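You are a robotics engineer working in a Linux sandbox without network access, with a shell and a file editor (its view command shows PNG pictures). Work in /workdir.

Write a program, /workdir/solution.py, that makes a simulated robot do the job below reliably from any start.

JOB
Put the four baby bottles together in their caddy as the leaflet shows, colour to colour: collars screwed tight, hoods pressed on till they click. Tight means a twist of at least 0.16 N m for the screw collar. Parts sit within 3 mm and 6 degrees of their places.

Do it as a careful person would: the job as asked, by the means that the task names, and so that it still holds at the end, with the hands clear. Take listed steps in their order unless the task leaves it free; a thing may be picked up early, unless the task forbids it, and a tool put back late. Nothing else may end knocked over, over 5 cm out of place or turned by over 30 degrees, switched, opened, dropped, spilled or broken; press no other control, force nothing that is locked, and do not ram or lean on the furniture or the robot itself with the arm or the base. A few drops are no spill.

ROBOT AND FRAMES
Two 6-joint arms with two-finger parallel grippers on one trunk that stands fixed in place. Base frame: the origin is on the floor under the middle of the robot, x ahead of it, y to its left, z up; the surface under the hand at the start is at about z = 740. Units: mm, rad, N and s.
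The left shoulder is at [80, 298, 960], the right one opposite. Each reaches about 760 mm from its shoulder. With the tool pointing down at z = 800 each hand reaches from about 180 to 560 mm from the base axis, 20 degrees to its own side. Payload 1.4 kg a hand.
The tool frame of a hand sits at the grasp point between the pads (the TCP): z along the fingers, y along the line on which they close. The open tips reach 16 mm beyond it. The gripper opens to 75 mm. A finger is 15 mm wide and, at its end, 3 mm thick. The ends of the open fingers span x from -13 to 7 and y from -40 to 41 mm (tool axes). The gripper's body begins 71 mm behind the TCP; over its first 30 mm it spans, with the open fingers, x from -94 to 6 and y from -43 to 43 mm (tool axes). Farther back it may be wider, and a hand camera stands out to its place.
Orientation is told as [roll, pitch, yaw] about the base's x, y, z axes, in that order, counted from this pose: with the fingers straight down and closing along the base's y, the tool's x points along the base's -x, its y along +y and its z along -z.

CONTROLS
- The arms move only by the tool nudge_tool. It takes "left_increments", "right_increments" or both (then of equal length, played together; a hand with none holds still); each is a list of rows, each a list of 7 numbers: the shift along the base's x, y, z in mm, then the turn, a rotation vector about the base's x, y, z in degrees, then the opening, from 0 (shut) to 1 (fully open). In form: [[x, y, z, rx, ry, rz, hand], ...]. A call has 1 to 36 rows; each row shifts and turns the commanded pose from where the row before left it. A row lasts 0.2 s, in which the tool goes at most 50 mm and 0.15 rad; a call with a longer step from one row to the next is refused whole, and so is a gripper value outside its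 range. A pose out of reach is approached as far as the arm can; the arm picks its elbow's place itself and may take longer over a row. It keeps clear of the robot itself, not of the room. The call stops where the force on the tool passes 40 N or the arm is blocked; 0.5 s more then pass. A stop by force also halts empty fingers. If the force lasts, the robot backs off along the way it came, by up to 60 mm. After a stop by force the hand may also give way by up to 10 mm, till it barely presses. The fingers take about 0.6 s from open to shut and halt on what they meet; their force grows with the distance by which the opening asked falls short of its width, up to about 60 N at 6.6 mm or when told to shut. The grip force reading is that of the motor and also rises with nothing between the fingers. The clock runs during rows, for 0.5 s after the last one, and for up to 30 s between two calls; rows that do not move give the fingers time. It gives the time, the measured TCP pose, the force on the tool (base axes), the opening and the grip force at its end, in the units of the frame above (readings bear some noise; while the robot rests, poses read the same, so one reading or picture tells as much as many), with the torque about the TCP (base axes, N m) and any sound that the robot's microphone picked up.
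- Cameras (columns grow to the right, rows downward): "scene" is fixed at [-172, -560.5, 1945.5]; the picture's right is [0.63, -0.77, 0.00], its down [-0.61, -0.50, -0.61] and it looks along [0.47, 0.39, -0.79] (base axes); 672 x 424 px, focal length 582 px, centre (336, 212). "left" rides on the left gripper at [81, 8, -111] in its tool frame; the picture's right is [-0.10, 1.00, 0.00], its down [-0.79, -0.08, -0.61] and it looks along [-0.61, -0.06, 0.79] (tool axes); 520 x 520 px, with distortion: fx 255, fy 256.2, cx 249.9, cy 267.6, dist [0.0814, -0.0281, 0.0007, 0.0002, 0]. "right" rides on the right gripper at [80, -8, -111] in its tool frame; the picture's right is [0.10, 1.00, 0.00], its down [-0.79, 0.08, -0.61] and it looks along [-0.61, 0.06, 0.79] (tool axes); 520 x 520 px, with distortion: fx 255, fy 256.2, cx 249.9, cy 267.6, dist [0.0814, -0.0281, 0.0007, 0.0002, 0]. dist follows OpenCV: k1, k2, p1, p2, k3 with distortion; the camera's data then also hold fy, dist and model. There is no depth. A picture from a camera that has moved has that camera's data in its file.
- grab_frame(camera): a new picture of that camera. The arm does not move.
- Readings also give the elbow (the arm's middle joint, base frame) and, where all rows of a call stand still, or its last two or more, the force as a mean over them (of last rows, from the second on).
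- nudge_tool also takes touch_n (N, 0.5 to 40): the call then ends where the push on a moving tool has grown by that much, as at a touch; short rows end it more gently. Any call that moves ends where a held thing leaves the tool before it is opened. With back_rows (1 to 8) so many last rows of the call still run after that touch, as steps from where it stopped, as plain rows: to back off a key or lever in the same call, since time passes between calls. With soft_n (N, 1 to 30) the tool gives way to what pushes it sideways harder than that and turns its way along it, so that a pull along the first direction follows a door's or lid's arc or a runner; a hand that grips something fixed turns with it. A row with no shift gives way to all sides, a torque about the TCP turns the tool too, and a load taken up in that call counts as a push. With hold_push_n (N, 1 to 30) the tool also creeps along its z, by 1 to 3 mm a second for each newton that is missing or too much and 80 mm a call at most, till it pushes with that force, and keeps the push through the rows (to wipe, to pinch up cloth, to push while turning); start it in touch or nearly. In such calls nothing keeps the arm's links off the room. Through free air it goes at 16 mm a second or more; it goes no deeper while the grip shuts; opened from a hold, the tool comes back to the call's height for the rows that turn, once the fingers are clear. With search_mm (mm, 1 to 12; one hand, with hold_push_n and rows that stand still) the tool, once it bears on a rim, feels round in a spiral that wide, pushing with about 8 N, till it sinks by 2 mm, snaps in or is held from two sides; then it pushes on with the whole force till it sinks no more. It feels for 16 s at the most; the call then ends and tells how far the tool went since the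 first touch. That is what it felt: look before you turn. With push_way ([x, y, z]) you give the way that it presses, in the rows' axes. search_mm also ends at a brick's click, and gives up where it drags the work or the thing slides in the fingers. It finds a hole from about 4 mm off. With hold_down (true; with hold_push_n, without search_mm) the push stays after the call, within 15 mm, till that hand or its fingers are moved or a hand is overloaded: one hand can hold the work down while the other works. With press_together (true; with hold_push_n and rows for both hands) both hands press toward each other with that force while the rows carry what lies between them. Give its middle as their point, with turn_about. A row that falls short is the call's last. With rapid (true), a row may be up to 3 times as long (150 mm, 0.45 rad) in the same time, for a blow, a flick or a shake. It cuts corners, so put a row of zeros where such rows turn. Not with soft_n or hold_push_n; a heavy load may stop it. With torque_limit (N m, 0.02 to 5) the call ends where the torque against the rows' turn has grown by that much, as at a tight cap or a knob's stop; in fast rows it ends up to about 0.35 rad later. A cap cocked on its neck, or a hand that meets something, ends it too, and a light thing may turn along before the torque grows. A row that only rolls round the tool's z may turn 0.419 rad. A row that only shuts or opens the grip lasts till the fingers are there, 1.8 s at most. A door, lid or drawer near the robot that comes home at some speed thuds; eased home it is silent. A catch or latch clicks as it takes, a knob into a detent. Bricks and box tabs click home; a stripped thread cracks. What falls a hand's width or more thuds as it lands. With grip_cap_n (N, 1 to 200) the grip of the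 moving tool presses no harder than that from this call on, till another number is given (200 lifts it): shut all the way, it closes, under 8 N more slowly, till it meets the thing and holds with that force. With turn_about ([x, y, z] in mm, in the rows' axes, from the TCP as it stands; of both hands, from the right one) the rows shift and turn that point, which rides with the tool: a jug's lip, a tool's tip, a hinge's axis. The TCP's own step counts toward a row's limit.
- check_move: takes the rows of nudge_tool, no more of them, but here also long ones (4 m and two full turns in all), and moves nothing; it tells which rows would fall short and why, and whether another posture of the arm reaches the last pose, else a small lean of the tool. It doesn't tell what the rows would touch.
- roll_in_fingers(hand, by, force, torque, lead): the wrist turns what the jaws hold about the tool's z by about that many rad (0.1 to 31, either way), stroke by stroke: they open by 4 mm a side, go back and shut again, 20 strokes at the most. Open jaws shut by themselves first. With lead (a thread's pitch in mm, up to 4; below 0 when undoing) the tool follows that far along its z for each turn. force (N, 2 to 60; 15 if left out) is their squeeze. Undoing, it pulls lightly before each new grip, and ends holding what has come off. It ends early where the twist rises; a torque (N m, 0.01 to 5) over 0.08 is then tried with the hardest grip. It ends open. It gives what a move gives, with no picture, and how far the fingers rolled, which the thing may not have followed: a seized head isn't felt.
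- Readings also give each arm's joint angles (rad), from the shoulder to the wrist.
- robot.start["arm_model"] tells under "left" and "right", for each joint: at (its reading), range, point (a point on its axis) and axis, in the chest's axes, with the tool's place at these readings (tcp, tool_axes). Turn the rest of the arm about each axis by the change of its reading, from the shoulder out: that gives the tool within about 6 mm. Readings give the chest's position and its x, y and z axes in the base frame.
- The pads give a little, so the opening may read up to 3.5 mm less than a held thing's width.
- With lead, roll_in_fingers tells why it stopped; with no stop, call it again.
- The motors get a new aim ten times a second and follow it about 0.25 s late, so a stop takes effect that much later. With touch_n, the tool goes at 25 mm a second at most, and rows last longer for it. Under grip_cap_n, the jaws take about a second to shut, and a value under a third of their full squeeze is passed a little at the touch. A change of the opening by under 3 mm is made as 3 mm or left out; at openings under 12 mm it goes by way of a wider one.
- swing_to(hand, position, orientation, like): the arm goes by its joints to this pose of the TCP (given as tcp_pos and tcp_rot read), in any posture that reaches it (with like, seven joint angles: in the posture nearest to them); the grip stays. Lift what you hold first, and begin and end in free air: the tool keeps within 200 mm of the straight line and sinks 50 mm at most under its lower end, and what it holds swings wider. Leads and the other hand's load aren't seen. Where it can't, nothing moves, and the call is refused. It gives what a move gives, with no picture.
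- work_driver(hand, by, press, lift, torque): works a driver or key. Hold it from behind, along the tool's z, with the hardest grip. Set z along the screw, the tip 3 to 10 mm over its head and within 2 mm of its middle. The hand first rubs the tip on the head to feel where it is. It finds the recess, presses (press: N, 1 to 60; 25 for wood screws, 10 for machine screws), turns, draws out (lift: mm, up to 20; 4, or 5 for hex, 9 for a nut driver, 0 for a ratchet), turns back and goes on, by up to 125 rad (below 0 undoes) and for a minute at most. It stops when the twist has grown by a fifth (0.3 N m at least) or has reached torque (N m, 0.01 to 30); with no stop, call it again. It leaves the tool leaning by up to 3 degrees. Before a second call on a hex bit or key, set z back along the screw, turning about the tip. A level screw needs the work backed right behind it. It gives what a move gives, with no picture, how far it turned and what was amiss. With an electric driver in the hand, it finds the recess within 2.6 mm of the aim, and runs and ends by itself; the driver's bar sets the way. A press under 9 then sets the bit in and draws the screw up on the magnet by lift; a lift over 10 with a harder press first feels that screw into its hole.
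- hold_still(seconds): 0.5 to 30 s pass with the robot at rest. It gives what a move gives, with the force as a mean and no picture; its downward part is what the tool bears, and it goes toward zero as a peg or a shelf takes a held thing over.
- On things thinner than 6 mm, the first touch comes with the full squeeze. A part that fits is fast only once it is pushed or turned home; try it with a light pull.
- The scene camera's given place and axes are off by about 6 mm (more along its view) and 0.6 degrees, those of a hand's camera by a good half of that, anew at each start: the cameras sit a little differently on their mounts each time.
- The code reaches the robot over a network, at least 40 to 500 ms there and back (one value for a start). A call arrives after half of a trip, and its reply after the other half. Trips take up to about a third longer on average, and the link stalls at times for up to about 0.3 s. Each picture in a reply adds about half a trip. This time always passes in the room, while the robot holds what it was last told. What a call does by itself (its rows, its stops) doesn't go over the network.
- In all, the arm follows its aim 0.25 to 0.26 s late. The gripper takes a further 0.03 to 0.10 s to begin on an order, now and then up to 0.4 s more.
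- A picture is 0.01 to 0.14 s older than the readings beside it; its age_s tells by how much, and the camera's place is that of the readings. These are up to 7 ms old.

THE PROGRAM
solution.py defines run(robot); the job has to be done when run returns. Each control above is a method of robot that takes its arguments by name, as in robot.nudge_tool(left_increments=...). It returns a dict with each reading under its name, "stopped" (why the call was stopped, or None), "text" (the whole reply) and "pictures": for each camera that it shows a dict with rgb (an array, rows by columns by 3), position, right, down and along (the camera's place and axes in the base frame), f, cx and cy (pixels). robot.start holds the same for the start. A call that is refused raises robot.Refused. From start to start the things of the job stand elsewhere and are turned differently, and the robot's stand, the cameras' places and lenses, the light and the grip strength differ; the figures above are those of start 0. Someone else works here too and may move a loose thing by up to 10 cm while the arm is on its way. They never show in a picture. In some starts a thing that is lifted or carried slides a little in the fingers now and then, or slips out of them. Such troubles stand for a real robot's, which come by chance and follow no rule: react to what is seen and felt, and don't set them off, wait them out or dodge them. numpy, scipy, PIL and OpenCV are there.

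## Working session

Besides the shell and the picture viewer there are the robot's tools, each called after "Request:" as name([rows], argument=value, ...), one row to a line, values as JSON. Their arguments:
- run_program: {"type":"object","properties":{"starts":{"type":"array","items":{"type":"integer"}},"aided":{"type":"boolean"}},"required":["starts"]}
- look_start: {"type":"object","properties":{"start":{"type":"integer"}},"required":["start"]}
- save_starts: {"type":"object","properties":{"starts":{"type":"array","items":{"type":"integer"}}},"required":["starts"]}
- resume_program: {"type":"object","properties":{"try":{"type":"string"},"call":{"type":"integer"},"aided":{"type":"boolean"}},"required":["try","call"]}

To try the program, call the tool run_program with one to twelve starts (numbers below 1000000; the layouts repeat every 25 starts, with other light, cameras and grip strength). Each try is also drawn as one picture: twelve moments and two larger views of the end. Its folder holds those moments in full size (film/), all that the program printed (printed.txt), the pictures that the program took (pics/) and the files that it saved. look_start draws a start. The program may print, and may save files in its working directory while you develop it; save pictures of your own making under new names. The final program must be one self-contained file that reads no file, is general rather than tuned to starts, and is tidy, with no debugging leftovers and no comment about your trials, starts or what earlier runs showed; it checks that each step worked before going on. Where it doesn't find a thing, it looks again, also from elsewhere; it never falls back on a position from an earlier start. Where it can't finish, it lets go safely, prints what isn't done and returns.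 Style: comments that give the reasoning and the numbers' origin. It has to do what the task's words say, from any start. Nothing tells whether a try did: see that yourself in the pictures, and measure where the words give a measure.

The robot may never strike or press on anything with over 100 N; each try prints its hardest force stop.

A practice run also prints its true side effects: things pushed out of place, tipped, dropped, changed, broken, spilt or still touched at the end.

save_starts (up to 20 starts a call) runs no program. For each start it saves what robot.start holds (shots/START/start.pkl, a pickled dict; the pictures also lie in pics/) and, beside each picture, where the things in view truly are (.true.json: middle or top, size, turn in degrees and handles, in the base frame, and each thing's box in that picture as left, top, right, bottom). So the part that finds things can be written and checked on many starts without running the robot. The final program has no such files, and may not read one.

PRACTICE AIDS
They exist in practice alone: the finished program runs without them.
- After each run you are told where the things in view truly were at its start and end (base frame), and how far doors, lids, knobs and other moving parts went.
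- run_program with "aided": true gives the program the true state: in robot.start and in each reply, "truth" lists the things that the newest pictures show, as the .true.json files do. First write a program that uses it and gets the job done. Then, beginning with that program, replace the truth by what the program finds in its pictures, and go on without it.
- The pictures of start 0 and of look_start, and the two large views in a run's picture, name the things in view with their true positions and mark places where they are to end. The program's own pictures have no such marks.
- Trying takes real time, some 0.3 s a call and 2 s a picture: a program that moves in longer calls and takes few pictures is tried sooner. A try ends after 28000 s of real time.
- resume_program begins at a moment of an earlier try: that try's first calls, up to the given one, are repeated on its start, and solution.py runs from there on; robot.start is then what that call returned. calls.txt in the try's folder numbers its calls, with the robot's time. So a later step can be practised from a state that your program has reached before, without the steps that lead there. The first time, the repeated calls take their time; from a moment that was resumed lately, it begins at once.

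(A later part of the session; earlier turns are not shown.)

View /workdir/tmp/scenes0.png

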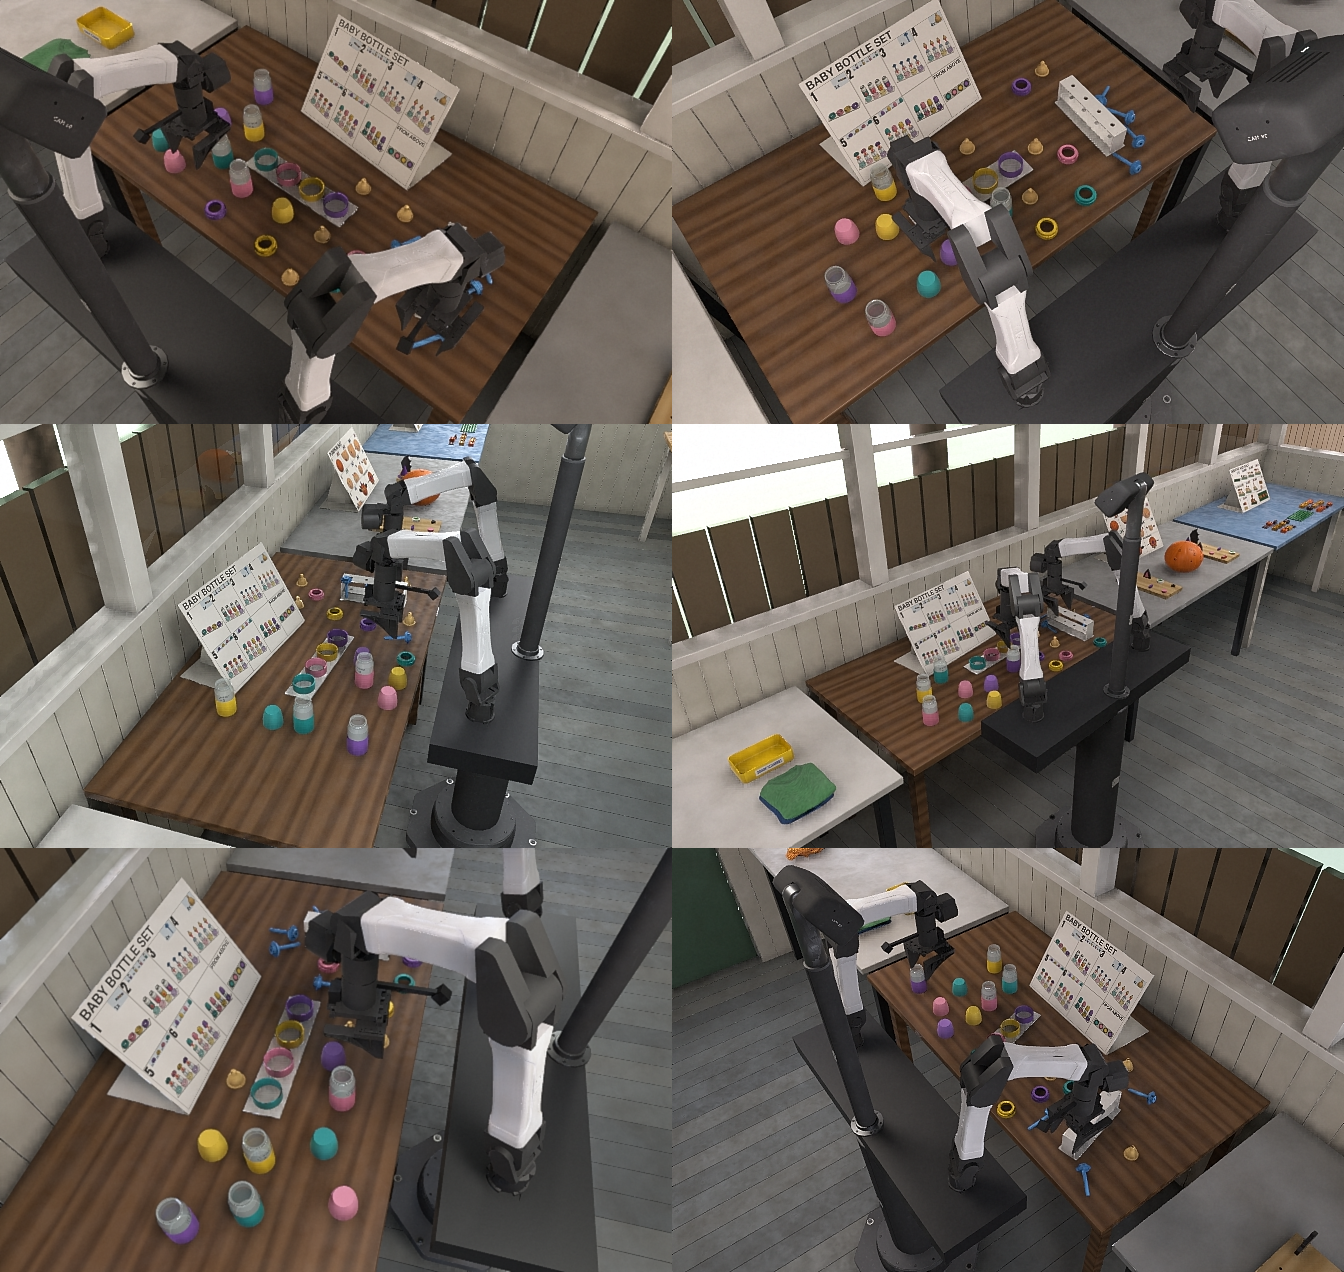

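View /workdir/tmp/leaf.png

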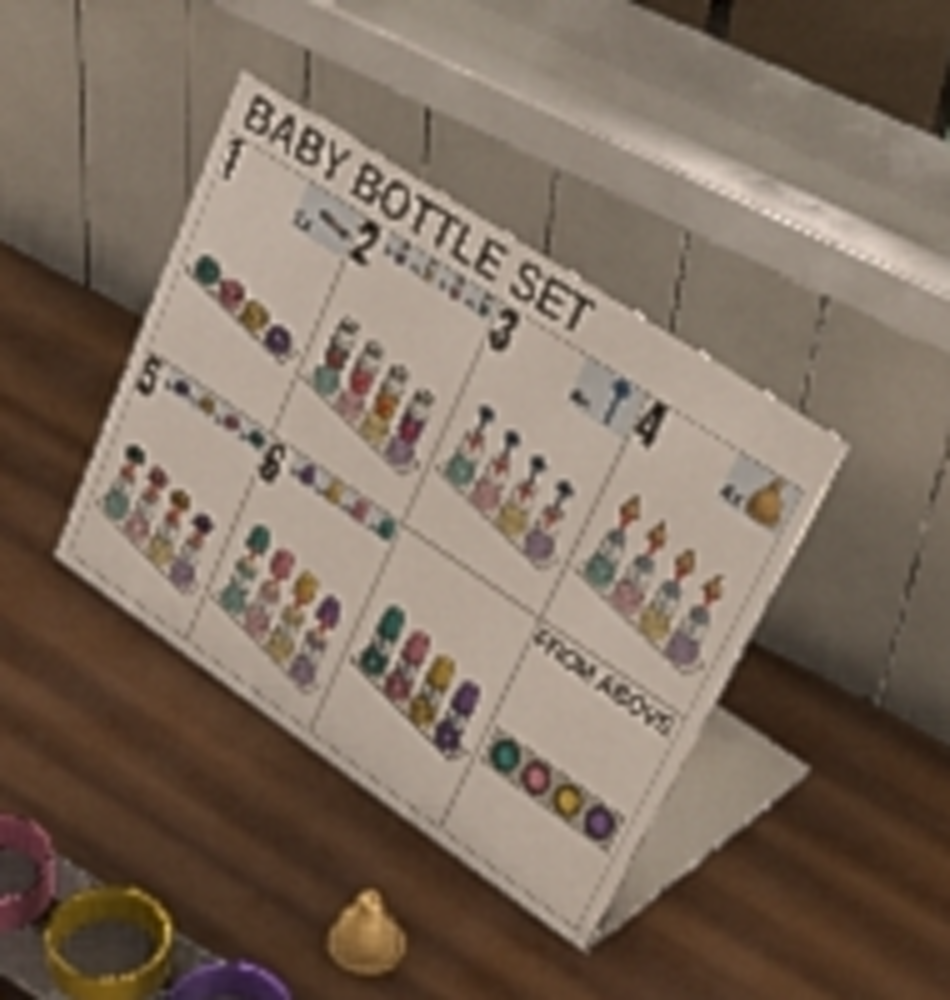

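View /workdir/tmp/scenes6.png

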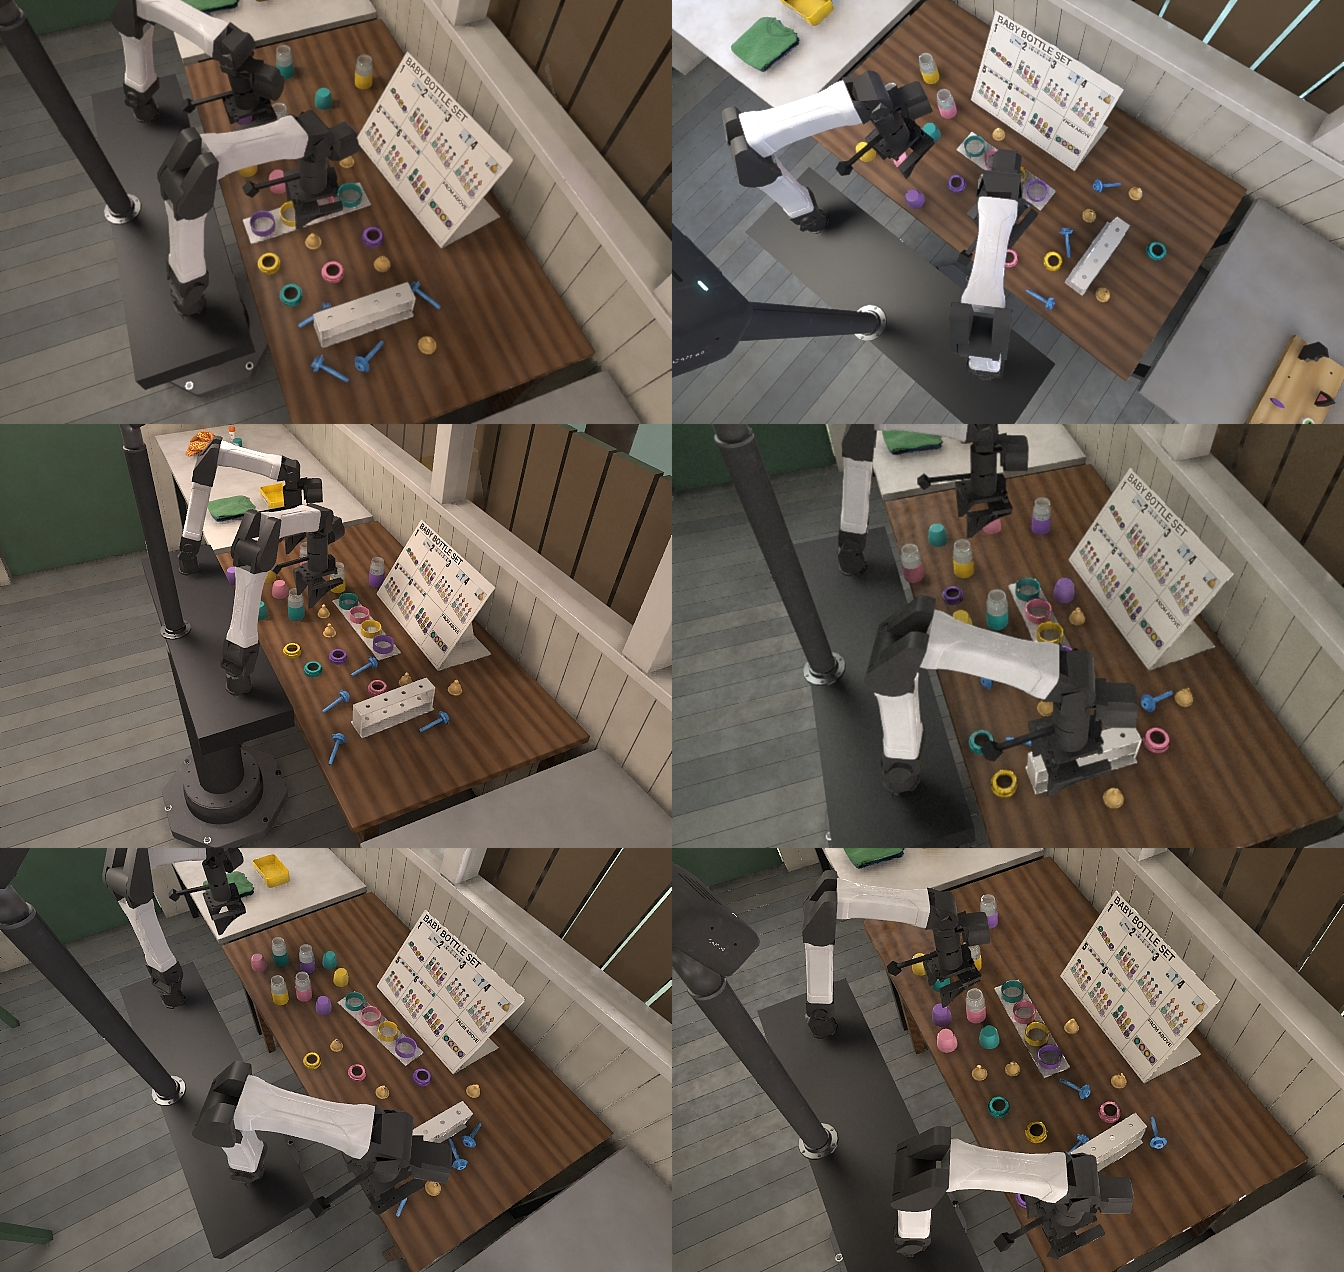

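View /workdir/tmp/scenes12.png

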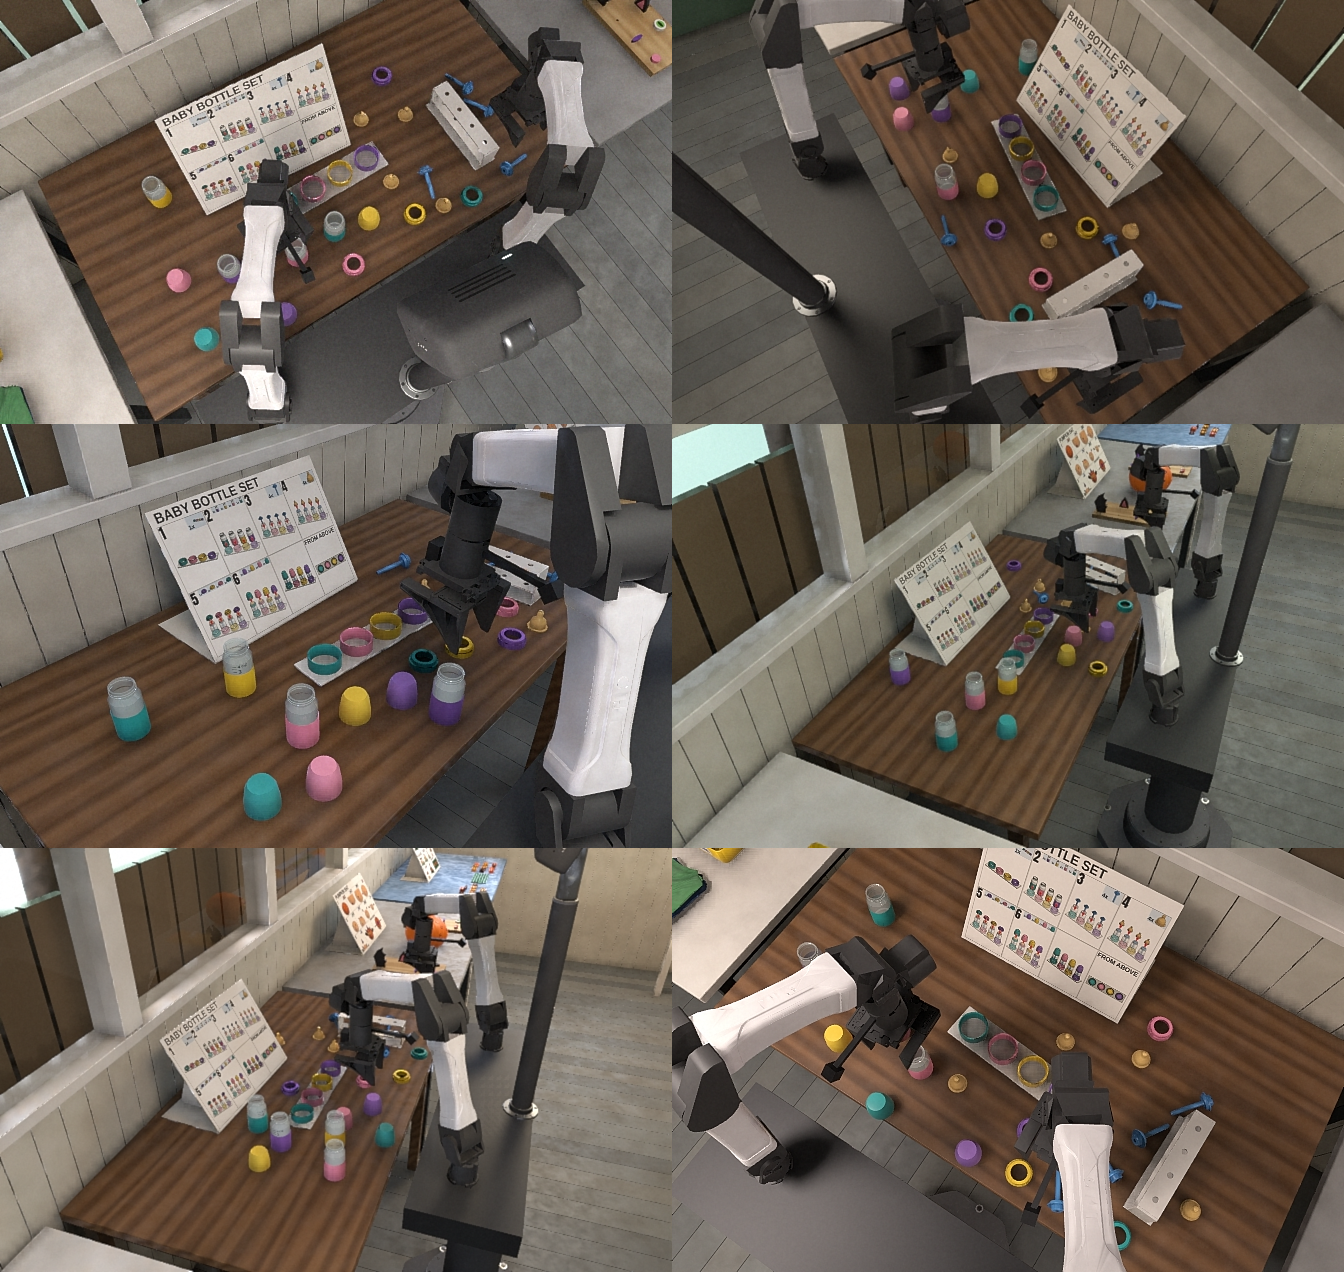

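View /workdir/tmp/scenes18.png

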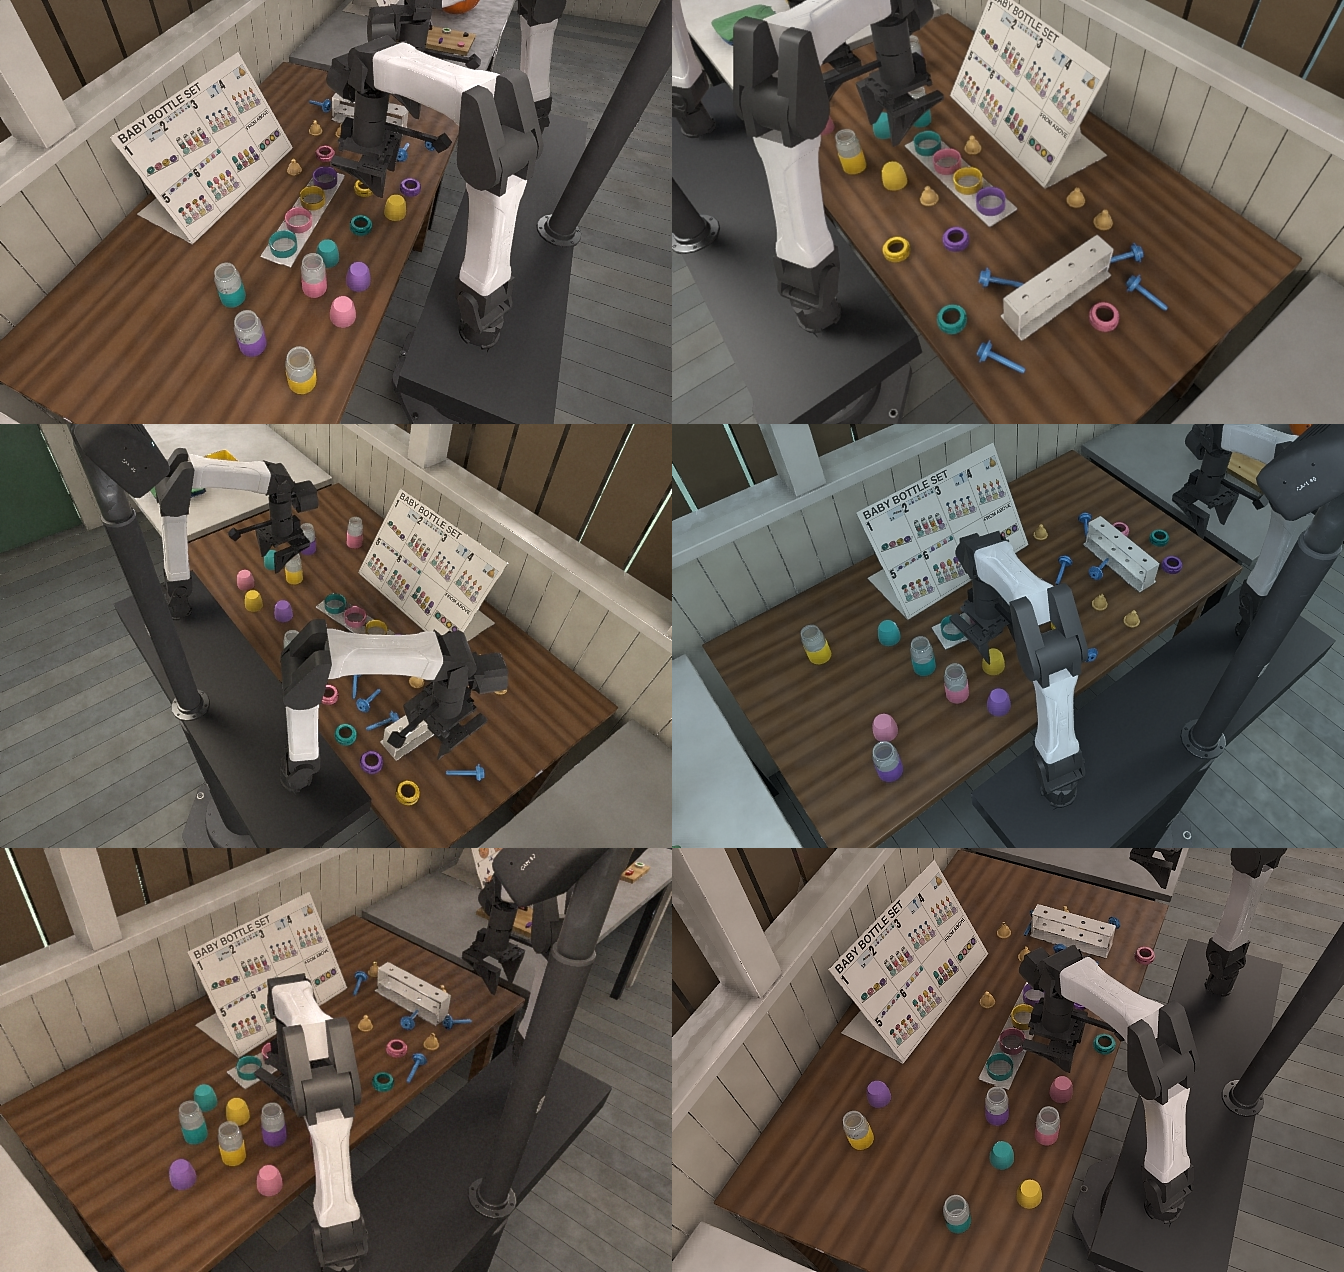

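```bash
cd /workdir; python3 - <<'E'
import json,glob,numpy as np,pickle
from collections import defaultdict
D=defaultdict(list)
for i in range(25):
    t=json.load(open(f'/workdir/shots/{i}/pics/000_scene.true.json'))['things']
    for x in t: D[x['name']].append(x['centre']+[x['yaw'],x['tilt']])
    d=pickle.load(open(f'shots/{i}/start.pkl','rb'))
    p=d['pictures']
    print(i,d['left_tcp_pos'],d['right_tcp_pos'],d['chest position'],np.round(p['scene']['position']),p['scene']['f'],p['scene']['rgb'].shape,p['left']['f'],p['left']['cx'],p['left']['cy'],p['right']['f'],p['left']['dist'][:2], p['left']['rgb'].shape)
for k,v in D.items():
    v=np.array(v);print(k,v.min(0),v.max(0))
import cv2
im=np.full((900,1600,3),255,np.uint8)
col={'baby bottle':(0,0,255),'vent tube':(255,0,0),'teat':(0,160,200),'screw collar':(0,160,0),'bottle hood':(200,0,200),'bottle caddy':(0,0,0)}
for k,v in D.items():
    for a in v: cv2.circle(im,(int(800-a[1]),int(900-a[0])),5,col[k],-1)
for s in(-1,1):
    for r in (400,500,600):cv2.circle(im,(800-300*s,900-60),r,(180,180,180),1)
cv2.imwrite('tmp/lay.png',im)
E
```

```text
0 [330.6, 268.1, 958.2] [298.9, -401.0, 954.3] [-0.1, -0.1, 960.0] [-172. -560. 1946.] 582.5 (424, 672, 3) 255.0 249.9 267.6 255.0 [ 0.0814 -0.0281] (520, 520, 3)
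1 [359.2, 257.2, 957.4] [285.5, -424.6, 982.5] [0.0, -0.1, 959.9] [-136.  500. 1998.] 582.5 (424, 672, 3) 255.0 249.9 267.6 255.0 [ 0.0814 -0.0281] (520, 520, 3)
2 [308.2, 125.1, 958.6] [351.7, -177.9, 957.7] [-0.0, -0.3, 960.1] [ 104. 1397. 1837.] 582.5 (424, 672, 3) 255.0 249.9 267.6 255.0 [ 0.0814 -0.0281] (520, 520, 3)
3 [314.0, 117.1, 958.1] [351.7, -179.7, 957.4] [-0.1, 0.0, 960.2] [-947. 1390. 2017.] 582.5 (424, 672, 3) 255.0 249.9 267.6 255.0 [ 0.0814 -0.0281] (520, 520, 3)
4 [308.2, 127.5, 958.8] [343.7, -498.5, 957.1] [0.0, -0.1, 960.0] [ 252.  690. 1648.] 493.9 (424, 672, 3) 255.0 249.9 267.6 255.0 [ 0.0814 -0.0281] (520, 520, 3)
5 [314.4, 290.7, 1018.4] [295.7, -410.9, 955.4] [-0.1, -0.1, 960.1] [-287. -967. 2139.] 582.5 (424, 672, 3) 255.0 249.9 267.6 255.0 [ 0.0814 -0.0281] (520, 520, 3)
6 [267.5, 58.7, 960.2] [332.1, -212.6, 959.1] [0.1, -0.1, 959.9] [ 200. -875. 1959.] 544.8 (424, 672, 3) 255.0 249.9 267.6 255.0 [ 0.0814 -0.0281] (520, 520, 3)
7 [293.7, 158.8, 1019.7] [305.1, -133.0, 996.5] [0.2, 0.1, 960.1] [ 174. -287. 1873.] 386.6 (424, 672, 3) 255.0 249.9 267.6 255.0 [ 0.0814 -0.0281] (520, 520, 3)
8 [353.4, 175.3, 958.0] [312.4, -117.1, 958.5] [-0.0, -0.1, 959.7] [ -137. -1390.  1936.] 582.5 (424, 672, 3) 255.0 249.9 267.6 255.0 [ 0.0814 -0.0281] (520, 520, 3)
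9 [331.7, 213.0, 996.1] [295.2, -409.5, 955.5] [0.0, 0.1, 960.0] [  89. -843. 1862.] 582.5 (424, 672, 3) 255.0 249.9 267.6 255.0 [ 0.0814 -0.0281] (520, 520, 3)
10 [277.9, 443.4, 957.5] [245.7, -483.2, 998.7] [-0.1, -0.0, 959.9] [ 128. -593. 1730.] 365.0 (424, 672, 3) 255.0 249.9 267.6 255.0 [ 0.0814 -0.0281] (520, 520, 3)
11 [343.4, 193.4, 958.3] [280.6, -436.9, 956.3] [-0.2, -0.1, 959.9] [ 105. -650. 2013.] 555.6 (424, 672, 3) 255.0 249.9 267.6 255.0 [ 0.0814 -0.0281] (520, 520, 3)
12 [317.5, 106.8, 957.7] [253.3, -476.8, 1008.2] [0.0, 0.0, 960.0] [ -12.  196. 2150.] 582.5 (424, 672, 3) 255.0 249.9 267.6 255.0 [ 0.0814 -0.0281] (520, 520, 3)
13 [351.1, 278.0, 959.8] [290.8, -413.3, 955.6] [-0.1, -0.2, 960.0] [ 157. -440. 1772.] 453.0 (424, 672, 3) 255.0 249.9 267.6 255.0 [ 0.0814 -0.0281] (520, 520, 3)
14 [308.1, 122.6, 962.0] [250.6, -476.2, 1013.2] [-0.0, 0.1, 960.0] [  12.  721. 1429.] 569.0 (424, 672, 3) 255.0 249.9 267.6 255.0 [ 0.0814 -0.0281] (520, 520, 3)
15 [311.2, 117.7, 958.7] [253.4, -472.4, 978.5] [-0.1, 0.1, 960.0] [ -34. 1378. 1863.] 582.5 (424, 672, 3) 255.0 249.9 267.6 255.0 [ 0.0814 -0.0281] (520, 520, 3)
16 [319.6, 100.1, 958.0] [300.1, -550.6, 959.6] [-0.1, 0.1, 960.0] [  20. 1315. 1779.] 582.5 (424, 672, 3) 255.0 249.9 267.6 255.0 [ 0.0814 -0.0281] (520, 520, 3)
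17 [329.7, 216.1, 957.5] [309.2, -123.8, 958.3] [-0.1, -0.1, 959.9] [ 176. -120. 1832.] 524.1 (424, 672, 3) 255.0 249.9 267.6 255.0 [ 0.0814 -0.0281] (520, 520, 3)
18 [303.9, 138.0, 996.7] [307.3, -128.1, 1003.5] [0.1, -0.1, 959.9] [ 131.  761. 1605.] 454.5 (424, 672, 3) 255.0 249.9 267.6 255.0 [ 0.0814 -0.0281] (520, 520, 3)
19 [261.1, 76.2, 981.8] [305.9, -131.9, 1014.3] [0.0, 0.0, 960.0] [  36. -816. 1610.] 509.6 (424, 672, 3) 255.0 249.9 267.6 255.0 [ 0.0814 -0.0281] (520, 520, 3)
20 [321.7, 230.2, 959.1] [283.0, -434.1, 997.7] [-0.0, 0.0, 960.0] [-159. -750. 1911.] 518.4 (424, 672, 3) 255.0 249.9 267.6 255.0 [ 0.0814 -0.0281] (520, 520, 3)
21 [330.4, 215.3, 958.1] [292.2, -414.6, 955.5] [-0.0, 0.0, 960.0] [-201.  647. 1930.] 582.5 (424, 672, 3) 255.0 249.9 267.6 255.0 [ 0.0814 -0.0281] (520, 520, 3)
22 [310.3, 120.8, 958.7] [251.5, -476.3, 957.3] [0.0, 0.0, 960.0] [-269.  648. 1821.] 582.5 (424, 672, 3) 255.0 249.9 267.6 255.0 [ 0.0814 -0.0281] (520, 520, 3)
23 [320.0, 90.6, 959.5] [256.7, -467.2, 1016.0] [-0.0, 0.1, 959.9] [ 208.  769. 1957.] 582.5 (424, 672, 3) 255.0 249.9 267.6 255.0 [ 0.0814 -0.0281] (520, 520, 3)
24 [328.8, 218.1, 958.5] [291.7, -409.9, 975.9] [0.1, -0.0, 960.1] [ 279. -575. 1723.] 428.9 (424, 672, 3) 255.0 249.9 267.6 255.0 [ 0.0814 -0.0281] (520, 520, 3)
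bottle caddy [ 392.  -91.  756. -179.    0.] [628. 132. 756.  80.   0.]
baby bottle [ 208.  -39.  790. -178.    0.] [806. 577. 790. 178.   0.]
vent tube [ 242. -587.  750. -179.    0.] [729.  44. 794. 171.  87.]
teat [ 272. -561.  760. -179.    0.] [766. 239. 760. 180.   0.]
screw collar [ 239. -565.  749. -171.    0.] [740.  61. 749. 171.   0.]
bottle hood [ 237.   99.  764. -180.    0.] [741. 532. 764. 174.   0.]
```

View /workdir/tmp/lay.png

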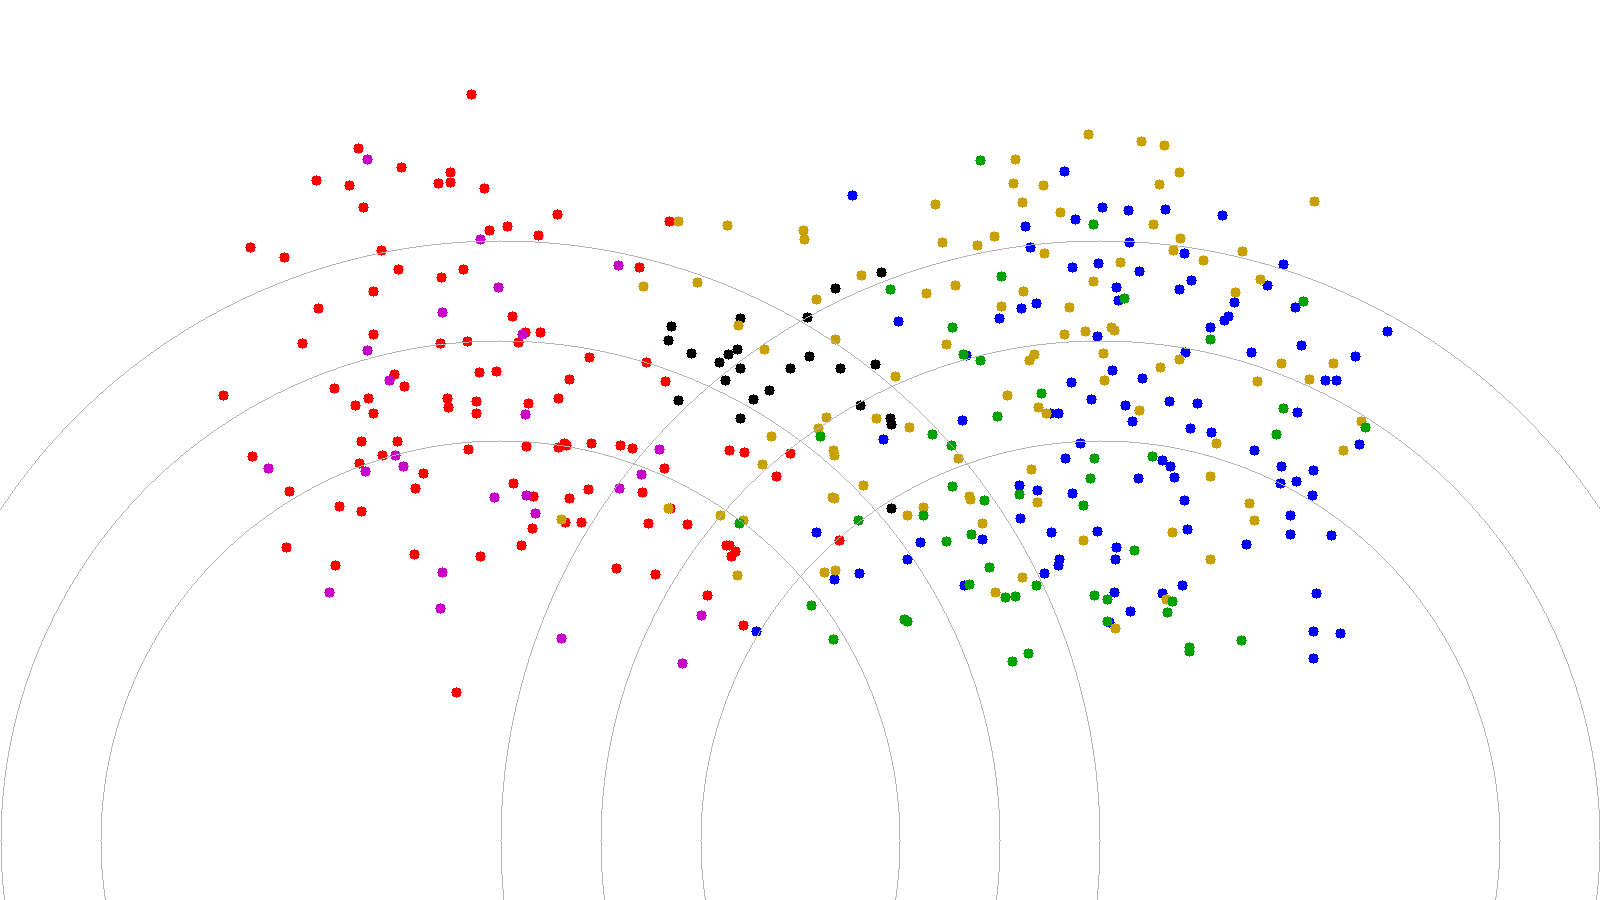

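```bash
cd /workdir; python3 - <<'E'
import pickle,numpy as np
from scipy.spatial.transform import Rotation as Ro
np.set_printoptions(precision=3,suppress=True,linewidth=150)
for s in (0,5,12):
  d=pickle.load(open(f'shots/{s}/start.pkl','rb'))
  for side in('left','right'):
    m=d['arm_model'][side]
    P=np.array(m['point']);A=np.array(m['axis']);at=np.array(m['at'])
    q=np.array([0,0,0,np.pi/2,np.pi/2,np.pi/2,0.])
    R=np.eye(3);t=np.zeros(3);out=[]
    for i in range(7):
        out.append(np.r_[R@P[i]+t,R@A[i]])
        if i==2: continue
        r=Ro.from_rotvec(A[i]/np.linalg.norm(A[i])*(q[i]-at[i])).as_matrix()
        t=R@(P[i]-r@P[i])+t;R=R@r
    print(s,side);print(np.array(out));print(R@m['tcp']+t, (R@np.array(m['tool_axes']).T).ravel())
    p=d['pictures'][side]
    Rt=Ro.from_euler('xyz',d[side+'_tcp_rot']).as_matrix()@np.diag([-1,1,-1])
    print('cam',Rt.T@(p['position']-d[side+'_tcp_pos']),Rt.T@p['right'],Rt.T@p['down'],Rt.T@p['along'])
E
python3 -c "
import cv2,numpy as np
a=[cv2.imread(f'/workdir/shots/{i}/pics/000_{c}.png') for i,c in ((2,'left'),(3,'right'),(7,'right'),(21,'left'),(13,'left'),(17,'right'))]
cv2.imwrite('/workdir/tmp/a.png',np.vstack([np.hstack(a[:3]),np.hstack(a[3:])]))"
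```

```text
0 left
[[ 60.    300.    -40.9     0.      0.     -1.   ]
 [ 80.01  299.957   0.      0.      1.      0.   ]
 [ 80.01  299.957   0.      0.      0.      0.   ]
 [ 79.983 299.945 264.001   0.      1.      0.   ]
 [324.978 299.979 324.045   0.      1.      0.   ]
 [364.462 299.951 249.976   1.     -0.      0.   ]
 [324.977 299.958 214.745  -0.      0.      1.   ]]
[280.996 299.967  83.738] [-1. -0.  0. -0.  1. -0. -0. -0. -1.]
cam [  79.68     7.641 -110.23 ] [-0.098  0.995  0.001] [-0.787 -0.077 -0.612] [-0.609 -0.061  0.791]
0 right
[[  60.    -300.     -40.9      0.       0.       1.   ]
 [  80.019 -299.944    0.      -0.       1.       0.   ]
 [  80.019 -299.944    0.       0.       0.       0.   ]
 [  80.034 -299.96   263.981   -0.       1.      -0.   ]
 [ 325.041 -299.93   324.016   -0.       1.       0.   ]
 [ 364.49  -300.046  249.985   -1.      -0.      -0.   ]
 [ 325.033 -299.991  214.715    0.       0.      -1.   ]]
[ 281.046 -299.973   83.705] [-1. -0.  0. -0.  1.  0. -0.  0. -1.]
cam [  80.271   -8.642 -110.912] [ 0.098  0.995 -0.   ] [-0.787  0.077 -0.612] [-0.609  0.06   0.791]
5 left
[[ 60.    300.    -40.9     0.      0.     -1.   ]
 [ 80.012 299.956   0.      0.      1.      0.   ]
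 [ 80.012 299.956   0.      0.      0.      0.   ]
 [ 80.042 300.004 263.977   0.      1.     -0.   ]
 [325.058 299.994 323.995   0.      1.     -0.   ]
 [364.541 299.99  249.974   1.     -0.     -0.   ]
 [324.998 299.971 214.695   0.     -0.      1.   ]]
[281.014 300.023  83.722] [-1.  0. -0.  0.  1.  0.  0.  0. -1.]
cam [  81.1      8.341 -110.168] [-0.097  0.995  0.002] [-0.787 -0.076 -0.613] [-0.61  -0.061  0.79 ]
5 right
[[  60.    -300.     -40.9      0.       0.       1.   ]
 [  79.945 -299.966    0.       0.       1.       0.   ]
 [  79.945 -299.966    0.       0.       0.       0.   ]
 [  79.998 -299.924  264.026    0.       1.      -0.   ]
 [ 324.99  -299.99   323.976    0.       1.      -0.   ]
 [ 364.478 -299.989  250.047   -1.       0.      -0.   ]
 [ 325.016 -300.036  214.671   -0.      -0.      -1.   ]]
[ 281.052 -299.989   83.678] [-1.  0. -0.  0.  1. -0.  0. -0. -1.]
cam [  80.8     -7.518 -110.701] [0.098 0.995 0.001] [-0.787  0.077 -0.612] [-0.609  0.059  0.791]
12 left
[[ 60.    300.    -40.9     0.      0.     -1.   ]
 [ 79.972 300.012   0.      0.      1.      0.   ]
 [ 79.972 300.012   0.      0.      0.      0.   ]
 [ 79.969 299.975 264.031   0.      1.      0.   ]
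 [324.988 299.976 324.012   0.      1.      0.   ]
 [364.548 300.012 249.991   1.     -0.      0.   ]
 [325.017 299.972 214.711  -0.     -0.      1.   ]]
[281.051 300.057  83.663] [-1. -0.  0. -0.  1.  0. -0.  0. -1.]
cam [  80.204    9.032 -110.279] [-0.098  0.995  0.001] [-0.787 -0.077 -0.612] [-0.609 -0.061  0.791]
12 right
[[  60.    -300.     -40.9      0.       0.       1.   ]
 [  79.961 -299.985   -0.      -0.       1.       0.   ]
 [  79.961 -299.985   -0.       0.       0.       0.   ]
 [  80.005 -299.975  264.045   -0.       1.      -0.   ]
 [ 325.002 -299.978  324.038   -0.       1.      -0.   ]
 [ 364.532 -300.013  249.998   -1.      -0.       0.   ]
 [ 325.015 -299.995  214.728   -0.       0.      -1.   ]]
[ 281.045 -300.008   83.668] [-1.  0. -0.  0.  1.  0.  0.  0. -1.]
cam [  80.063   -7.628 -110.341] [ 0.098  0.995 -0.   ] [-0.788  0.077 -0.611] [-0.608  0.06   0.792]
```

View /workdir/tmp/a.png

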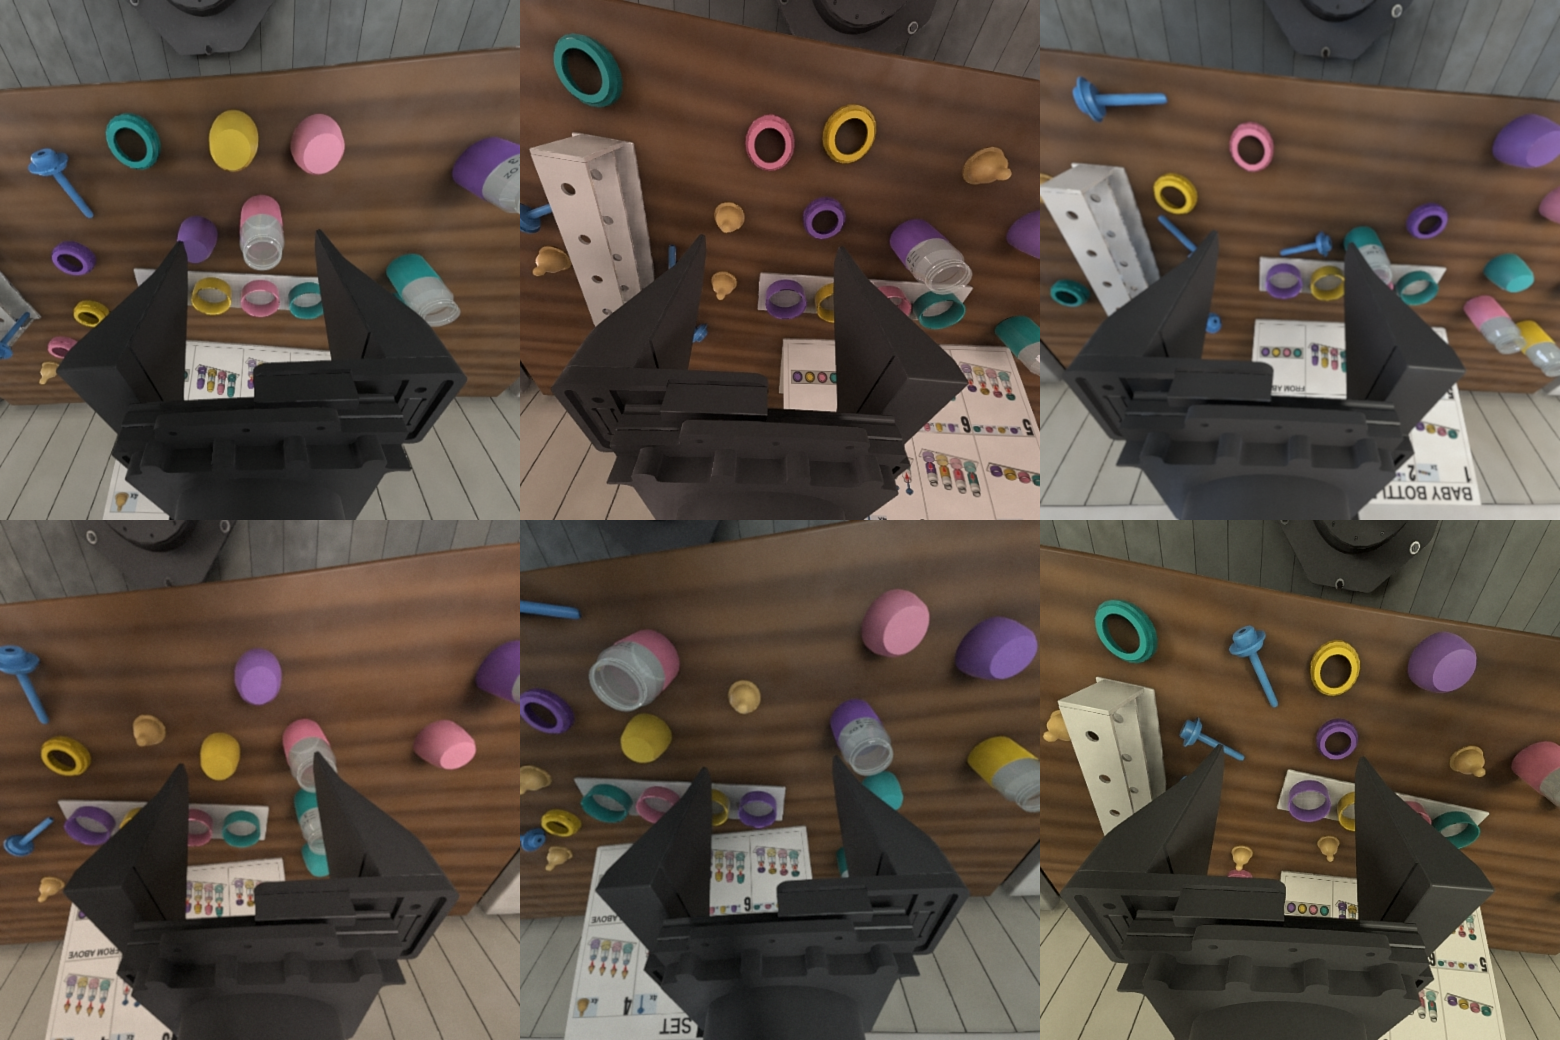

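```bash
cd /workdir; cat > kin.py <<'E'
import numpy as np
from scipy.spatial.transform import Rotation as Ro
np.set_printoptions(precision=3,suppress=True,linewidth=170)
R0=np.diag([-1.,1,-1])
def rx(a): c,s=np.cos(a),np.sin(a); return np.array([[1,0,0],[0,c,-s],[0,s,c]])
def ry(a): c,s=np.cos(a),np.sin(a); return np.array([[c,0,s],[0,1,0],[-s,0,c]])
def rz(a): c,s=np.cos(a),np.sin(a); return np.array([[c,-s,0],[s,c,0],[0,0,1]])
SG={'left':1,'right':-1}
L2=np.hypot(245,60);A2=np.arctan2(60,245)
LO=np.array([-2.583,-1.536,0.035,-1.536,0.035,-2.059]);HI=np.array([3.019,2.059,3.054,1.536,3.107,2.059])
def q6(r,side): return np.delete(np.array(r[side+'_joint angles']),2)
def fk(side,q):
    s=SG[side]
    R=rz(-s*q[0]);p=np.array([60,300*s,960.])+R@[20,0,0]
    R=R@ry(q[1]);p=p+R@[0,0,264]
    R=R@ry(q[2]-np.pi/2);p=p+R@[245,0,60]
    R=R@ry(q[3]-np.pi/2);p=p+R@[0,0,-74]
    R=R@rx(s*(q[4]-np.pi/2))@rz(s*q[5]);p=p+R@[-44,0,-166.3]
    return p,R@R0
def ik(side,p,R):
    s=SG[side]
    W=p-R@[44,0,166.3]-[60,300*s,960]
    psi=np.arctan2(W[1],W[0])
    M=rz(-psi)@R@R0
    b=np.arcsin(-M[1,2]);a=np.arctan2(M[0,2],M[2,2]);c=np.arctan2(M[1,0],M[1,1])
    r=np.hypot(W[0],W[1])-20+74*np.sin(a);h=W[2]+74*np.cos(a)
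    d=np.hypot(r,h)
    if d>264+L2-1e-6 or d<30: return None
    q1=np.arctan2(r,h)-np.arccos((264**2+d*d-L2**2)/(2*264*d))
    q2=np.pi-np.arccos((264**2+L2**2-d*d)/(2*264*L2))+A2
    return np.array([-s*psi,q1,q2,a-q1-q2+np.pi,s*b+np.pi/2,s*c])
def ok(side,p,R,m=0.03):
    q=ik(side,p,R)
    return q is not None and (q>LO+m).all() and (q<HI-m).all()
def pose(r,side):
    return np.array(r[side+'_tcp_pos']),Ro.from_euler('xyz',r[side+'_tcp_rot']).as_matrix()@R0
def ori(az,tilt,roll=0):
    "fingers leaning outward by tilt along azimuth az (deg)"
    return rz(np.radians(az))@ry(-np.radians(tilt))@rz(np.radians(roll))@R0
def rv(R): return Ro.from_matrix(R).as_rotvec()
def rot(v): return Ro.from_rotvec(v).as_matrix()
class Bot:
    def __init__(s,robot):
        s.robot=robot;s.r=robot.start;s.log=[]
        s.cmd={h:pose(s.r,h) for h in SG};s.open={h:1. for h in SG}
    def rows(s,h,p,R,op=None,v=35,w=.12,still=0):
        p0,R0_=s.cmd[h];d=np.array(p)-p0;a=rv(R@R0_.T)
        n=int(max(1,np.ceil(np.linalg.norm(d)/v),np.ceil(np.linalg.norm(a)/w)))
        if op is not None:s.open[h]=op
        s.cmd[h]=(np.array(p,float),R)
        return [list(map(float,np.r_[d/n,np.degrees(a)/n,s.open[h]]))]*n+[[0,0,0,0,0,0,s.open[h]]]*still
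    def go(s,h,p,R,op=None,v=35,w=.12,still=0,**k):
        rows=s.rows(h,p,R,op,v,w,still)
        for i in range(0,len(rows),36):
            s.r=s.robot.nudge_tool(**{h+'_increments':rows[i:i+36]},**k)
        s.show(h);return s.r
    def show(s,h,tag=''):
        p,R=pose(s.r,h);r=s.r
        print(tag,h[0],'t',r['clock'],'cmd',s.cmd[h][0].round(1),'err',(p-s.cmd[h][0]).round(1),np.degrees(rv(R@s.cmd[h][1].T)).round(1),'F',r[h+'_force'],r[h+'_moment'],'w',r[h+'_grip_width'],r[h+'_gripper_force'],r['stopped'] or '',list(r.get('pictures',{})))
    def pic(s,h,tag=''):
        g=s.robot.grab_frame(camera=h)
        s.log.append(dict(tag=tag,cam=h,pic=g['pictures'][h],r={k:v for k,v in s.r.items() if k!='pictures'},g={k:v for k,v in g.items() if k!='pictures'}))
        return g
    def save(s,name='log.pkl'):
        import pickle;pickle.dump(s.log,open(name,'wb'))
E
python3 - <<'E'
import pickle
from kin import *
d=pickle.load(open('shots/0/start.pkl','rb'))
for h in SG:
    q=q6(d,h);print(q,fk(h,q)[0],pose(d,h)[0],ik(h,*pose(d,h)))
# reach table
for z in (750,800,850,900):
  print(z,[ (t,max([r for r in range(200,900,2) if ok('left',np.array([60+r,300,z]),ori(0,t))],default=0)) for t in (0,10,20,30,40,50,60,70,80,90)])
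E
cat > e1.py <<'E'
def run(robot):
    import os,sys
    print(os.getcwd(),os.path.exists('/workdir/kin.py'))
    b=Bot(robot)
    print(robot.start.keys())
    for i in range(3): b.go('left',*b.cmd['left'])
    print(b.r['text'])
    g=b.pic('left');print(g.keys(),g['text'])
    # survey
    for h,az in (('left',30),('left',0),('left',-35),('right',-30),('right',0),('right',35)):
        s=SG[h];a=np.radians(az)
        b.go(h,[60+330*np.cos(a),300*s+330*np.sin(a),1050],ori(az,25));b.pic(h,'survey')
        if az==-35: b.go(h,[390,300,1050],ori(0,25))
    b.go('right',[390,-300,1050],ori(0,25))
    # leaflet
    b.go('left',[560,120,1020],ori(-20,40));b.pic('left','leaf')
    b.go('left',[620,60,1010],ori(-15,50));b.pic('left','leaf')
    b.go('left',[560,130,900],ori(-15,25));b.pic('left','caddy')
    b.go('left',[560,90,830],ori(-15,30));b.pic('left','caddy')
    b.go('left',[560,130,900],ori(-15,25))
    b.go('left',[453,242,900],ori(0,0));b.pic('left','bottle')
    b.go('left',[453,242,865],ori(0,0));b.pic('left','bottle')
    b.go('left',[453,242,950],ori(0,0))
    b.go('left',[390,300,1050],ori(0,25))
    b.go('right',[400,-384,900],ori(0,0));b.pic('right','vent')
    b.go('right',[400,-384,840],ori(0,0));b.pic('right','vent')
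    b.go('right',[400,-384,900],ori(0,0))
    b.go('right',[385,-123,880],ori(20,0));b.pic('right','collar')
    b.go('right',[385,-123,790],ori(20,0));b.pic('right','collar')
    b.go('right',[330,-35,830],ori(30,0));b.pic('right','teat')
    b.go('right',[330,-35,805],ori(30,20));b.pic('right','teat')
    b.go('right',[330,-135,950],ori(30,0))
    b.save()
E
cat kin.py e1.py > solution.py
```

```text
[0.103 0.169 1.726 1.243 1.574 0.103] [330.994 267.976 958.598] [330.6 268.1 958.2] [0.103 0.169 1.727 1.243 1.575 0.103]
[-0.339  0.11   1.812  1.218  1.581 -0.335] [ 298.41  -401.204  954.245] [ 298.9 -401.   954.3] [-0.338  0.11   1.812  1.216  1.581 -0.334]
750 [(0, 490), (10, 532), (20, 576), (30, 616), (40, 656), (50, 690), (60, 718), (70, 738), (80, 748), (90, 748)]
800 [(0, 484), (10, 526), (20, 570), (30, 612), (40, 654), (50, 690), (60, 722), (70, 744), (80, 758), (90, 762)]
850 [(0, 472), (10, 516), (20, 560), (30, 604), (40, 646), (50, 686), (60, 720), (70, 746), (80, 764), (90, 772)]
900 [(0, 450), (10, 500), (20, 544), (30, 588), (40, 632), (50, 674), (60, 712), (70, 742), (80, 764), (90, 776)]
```

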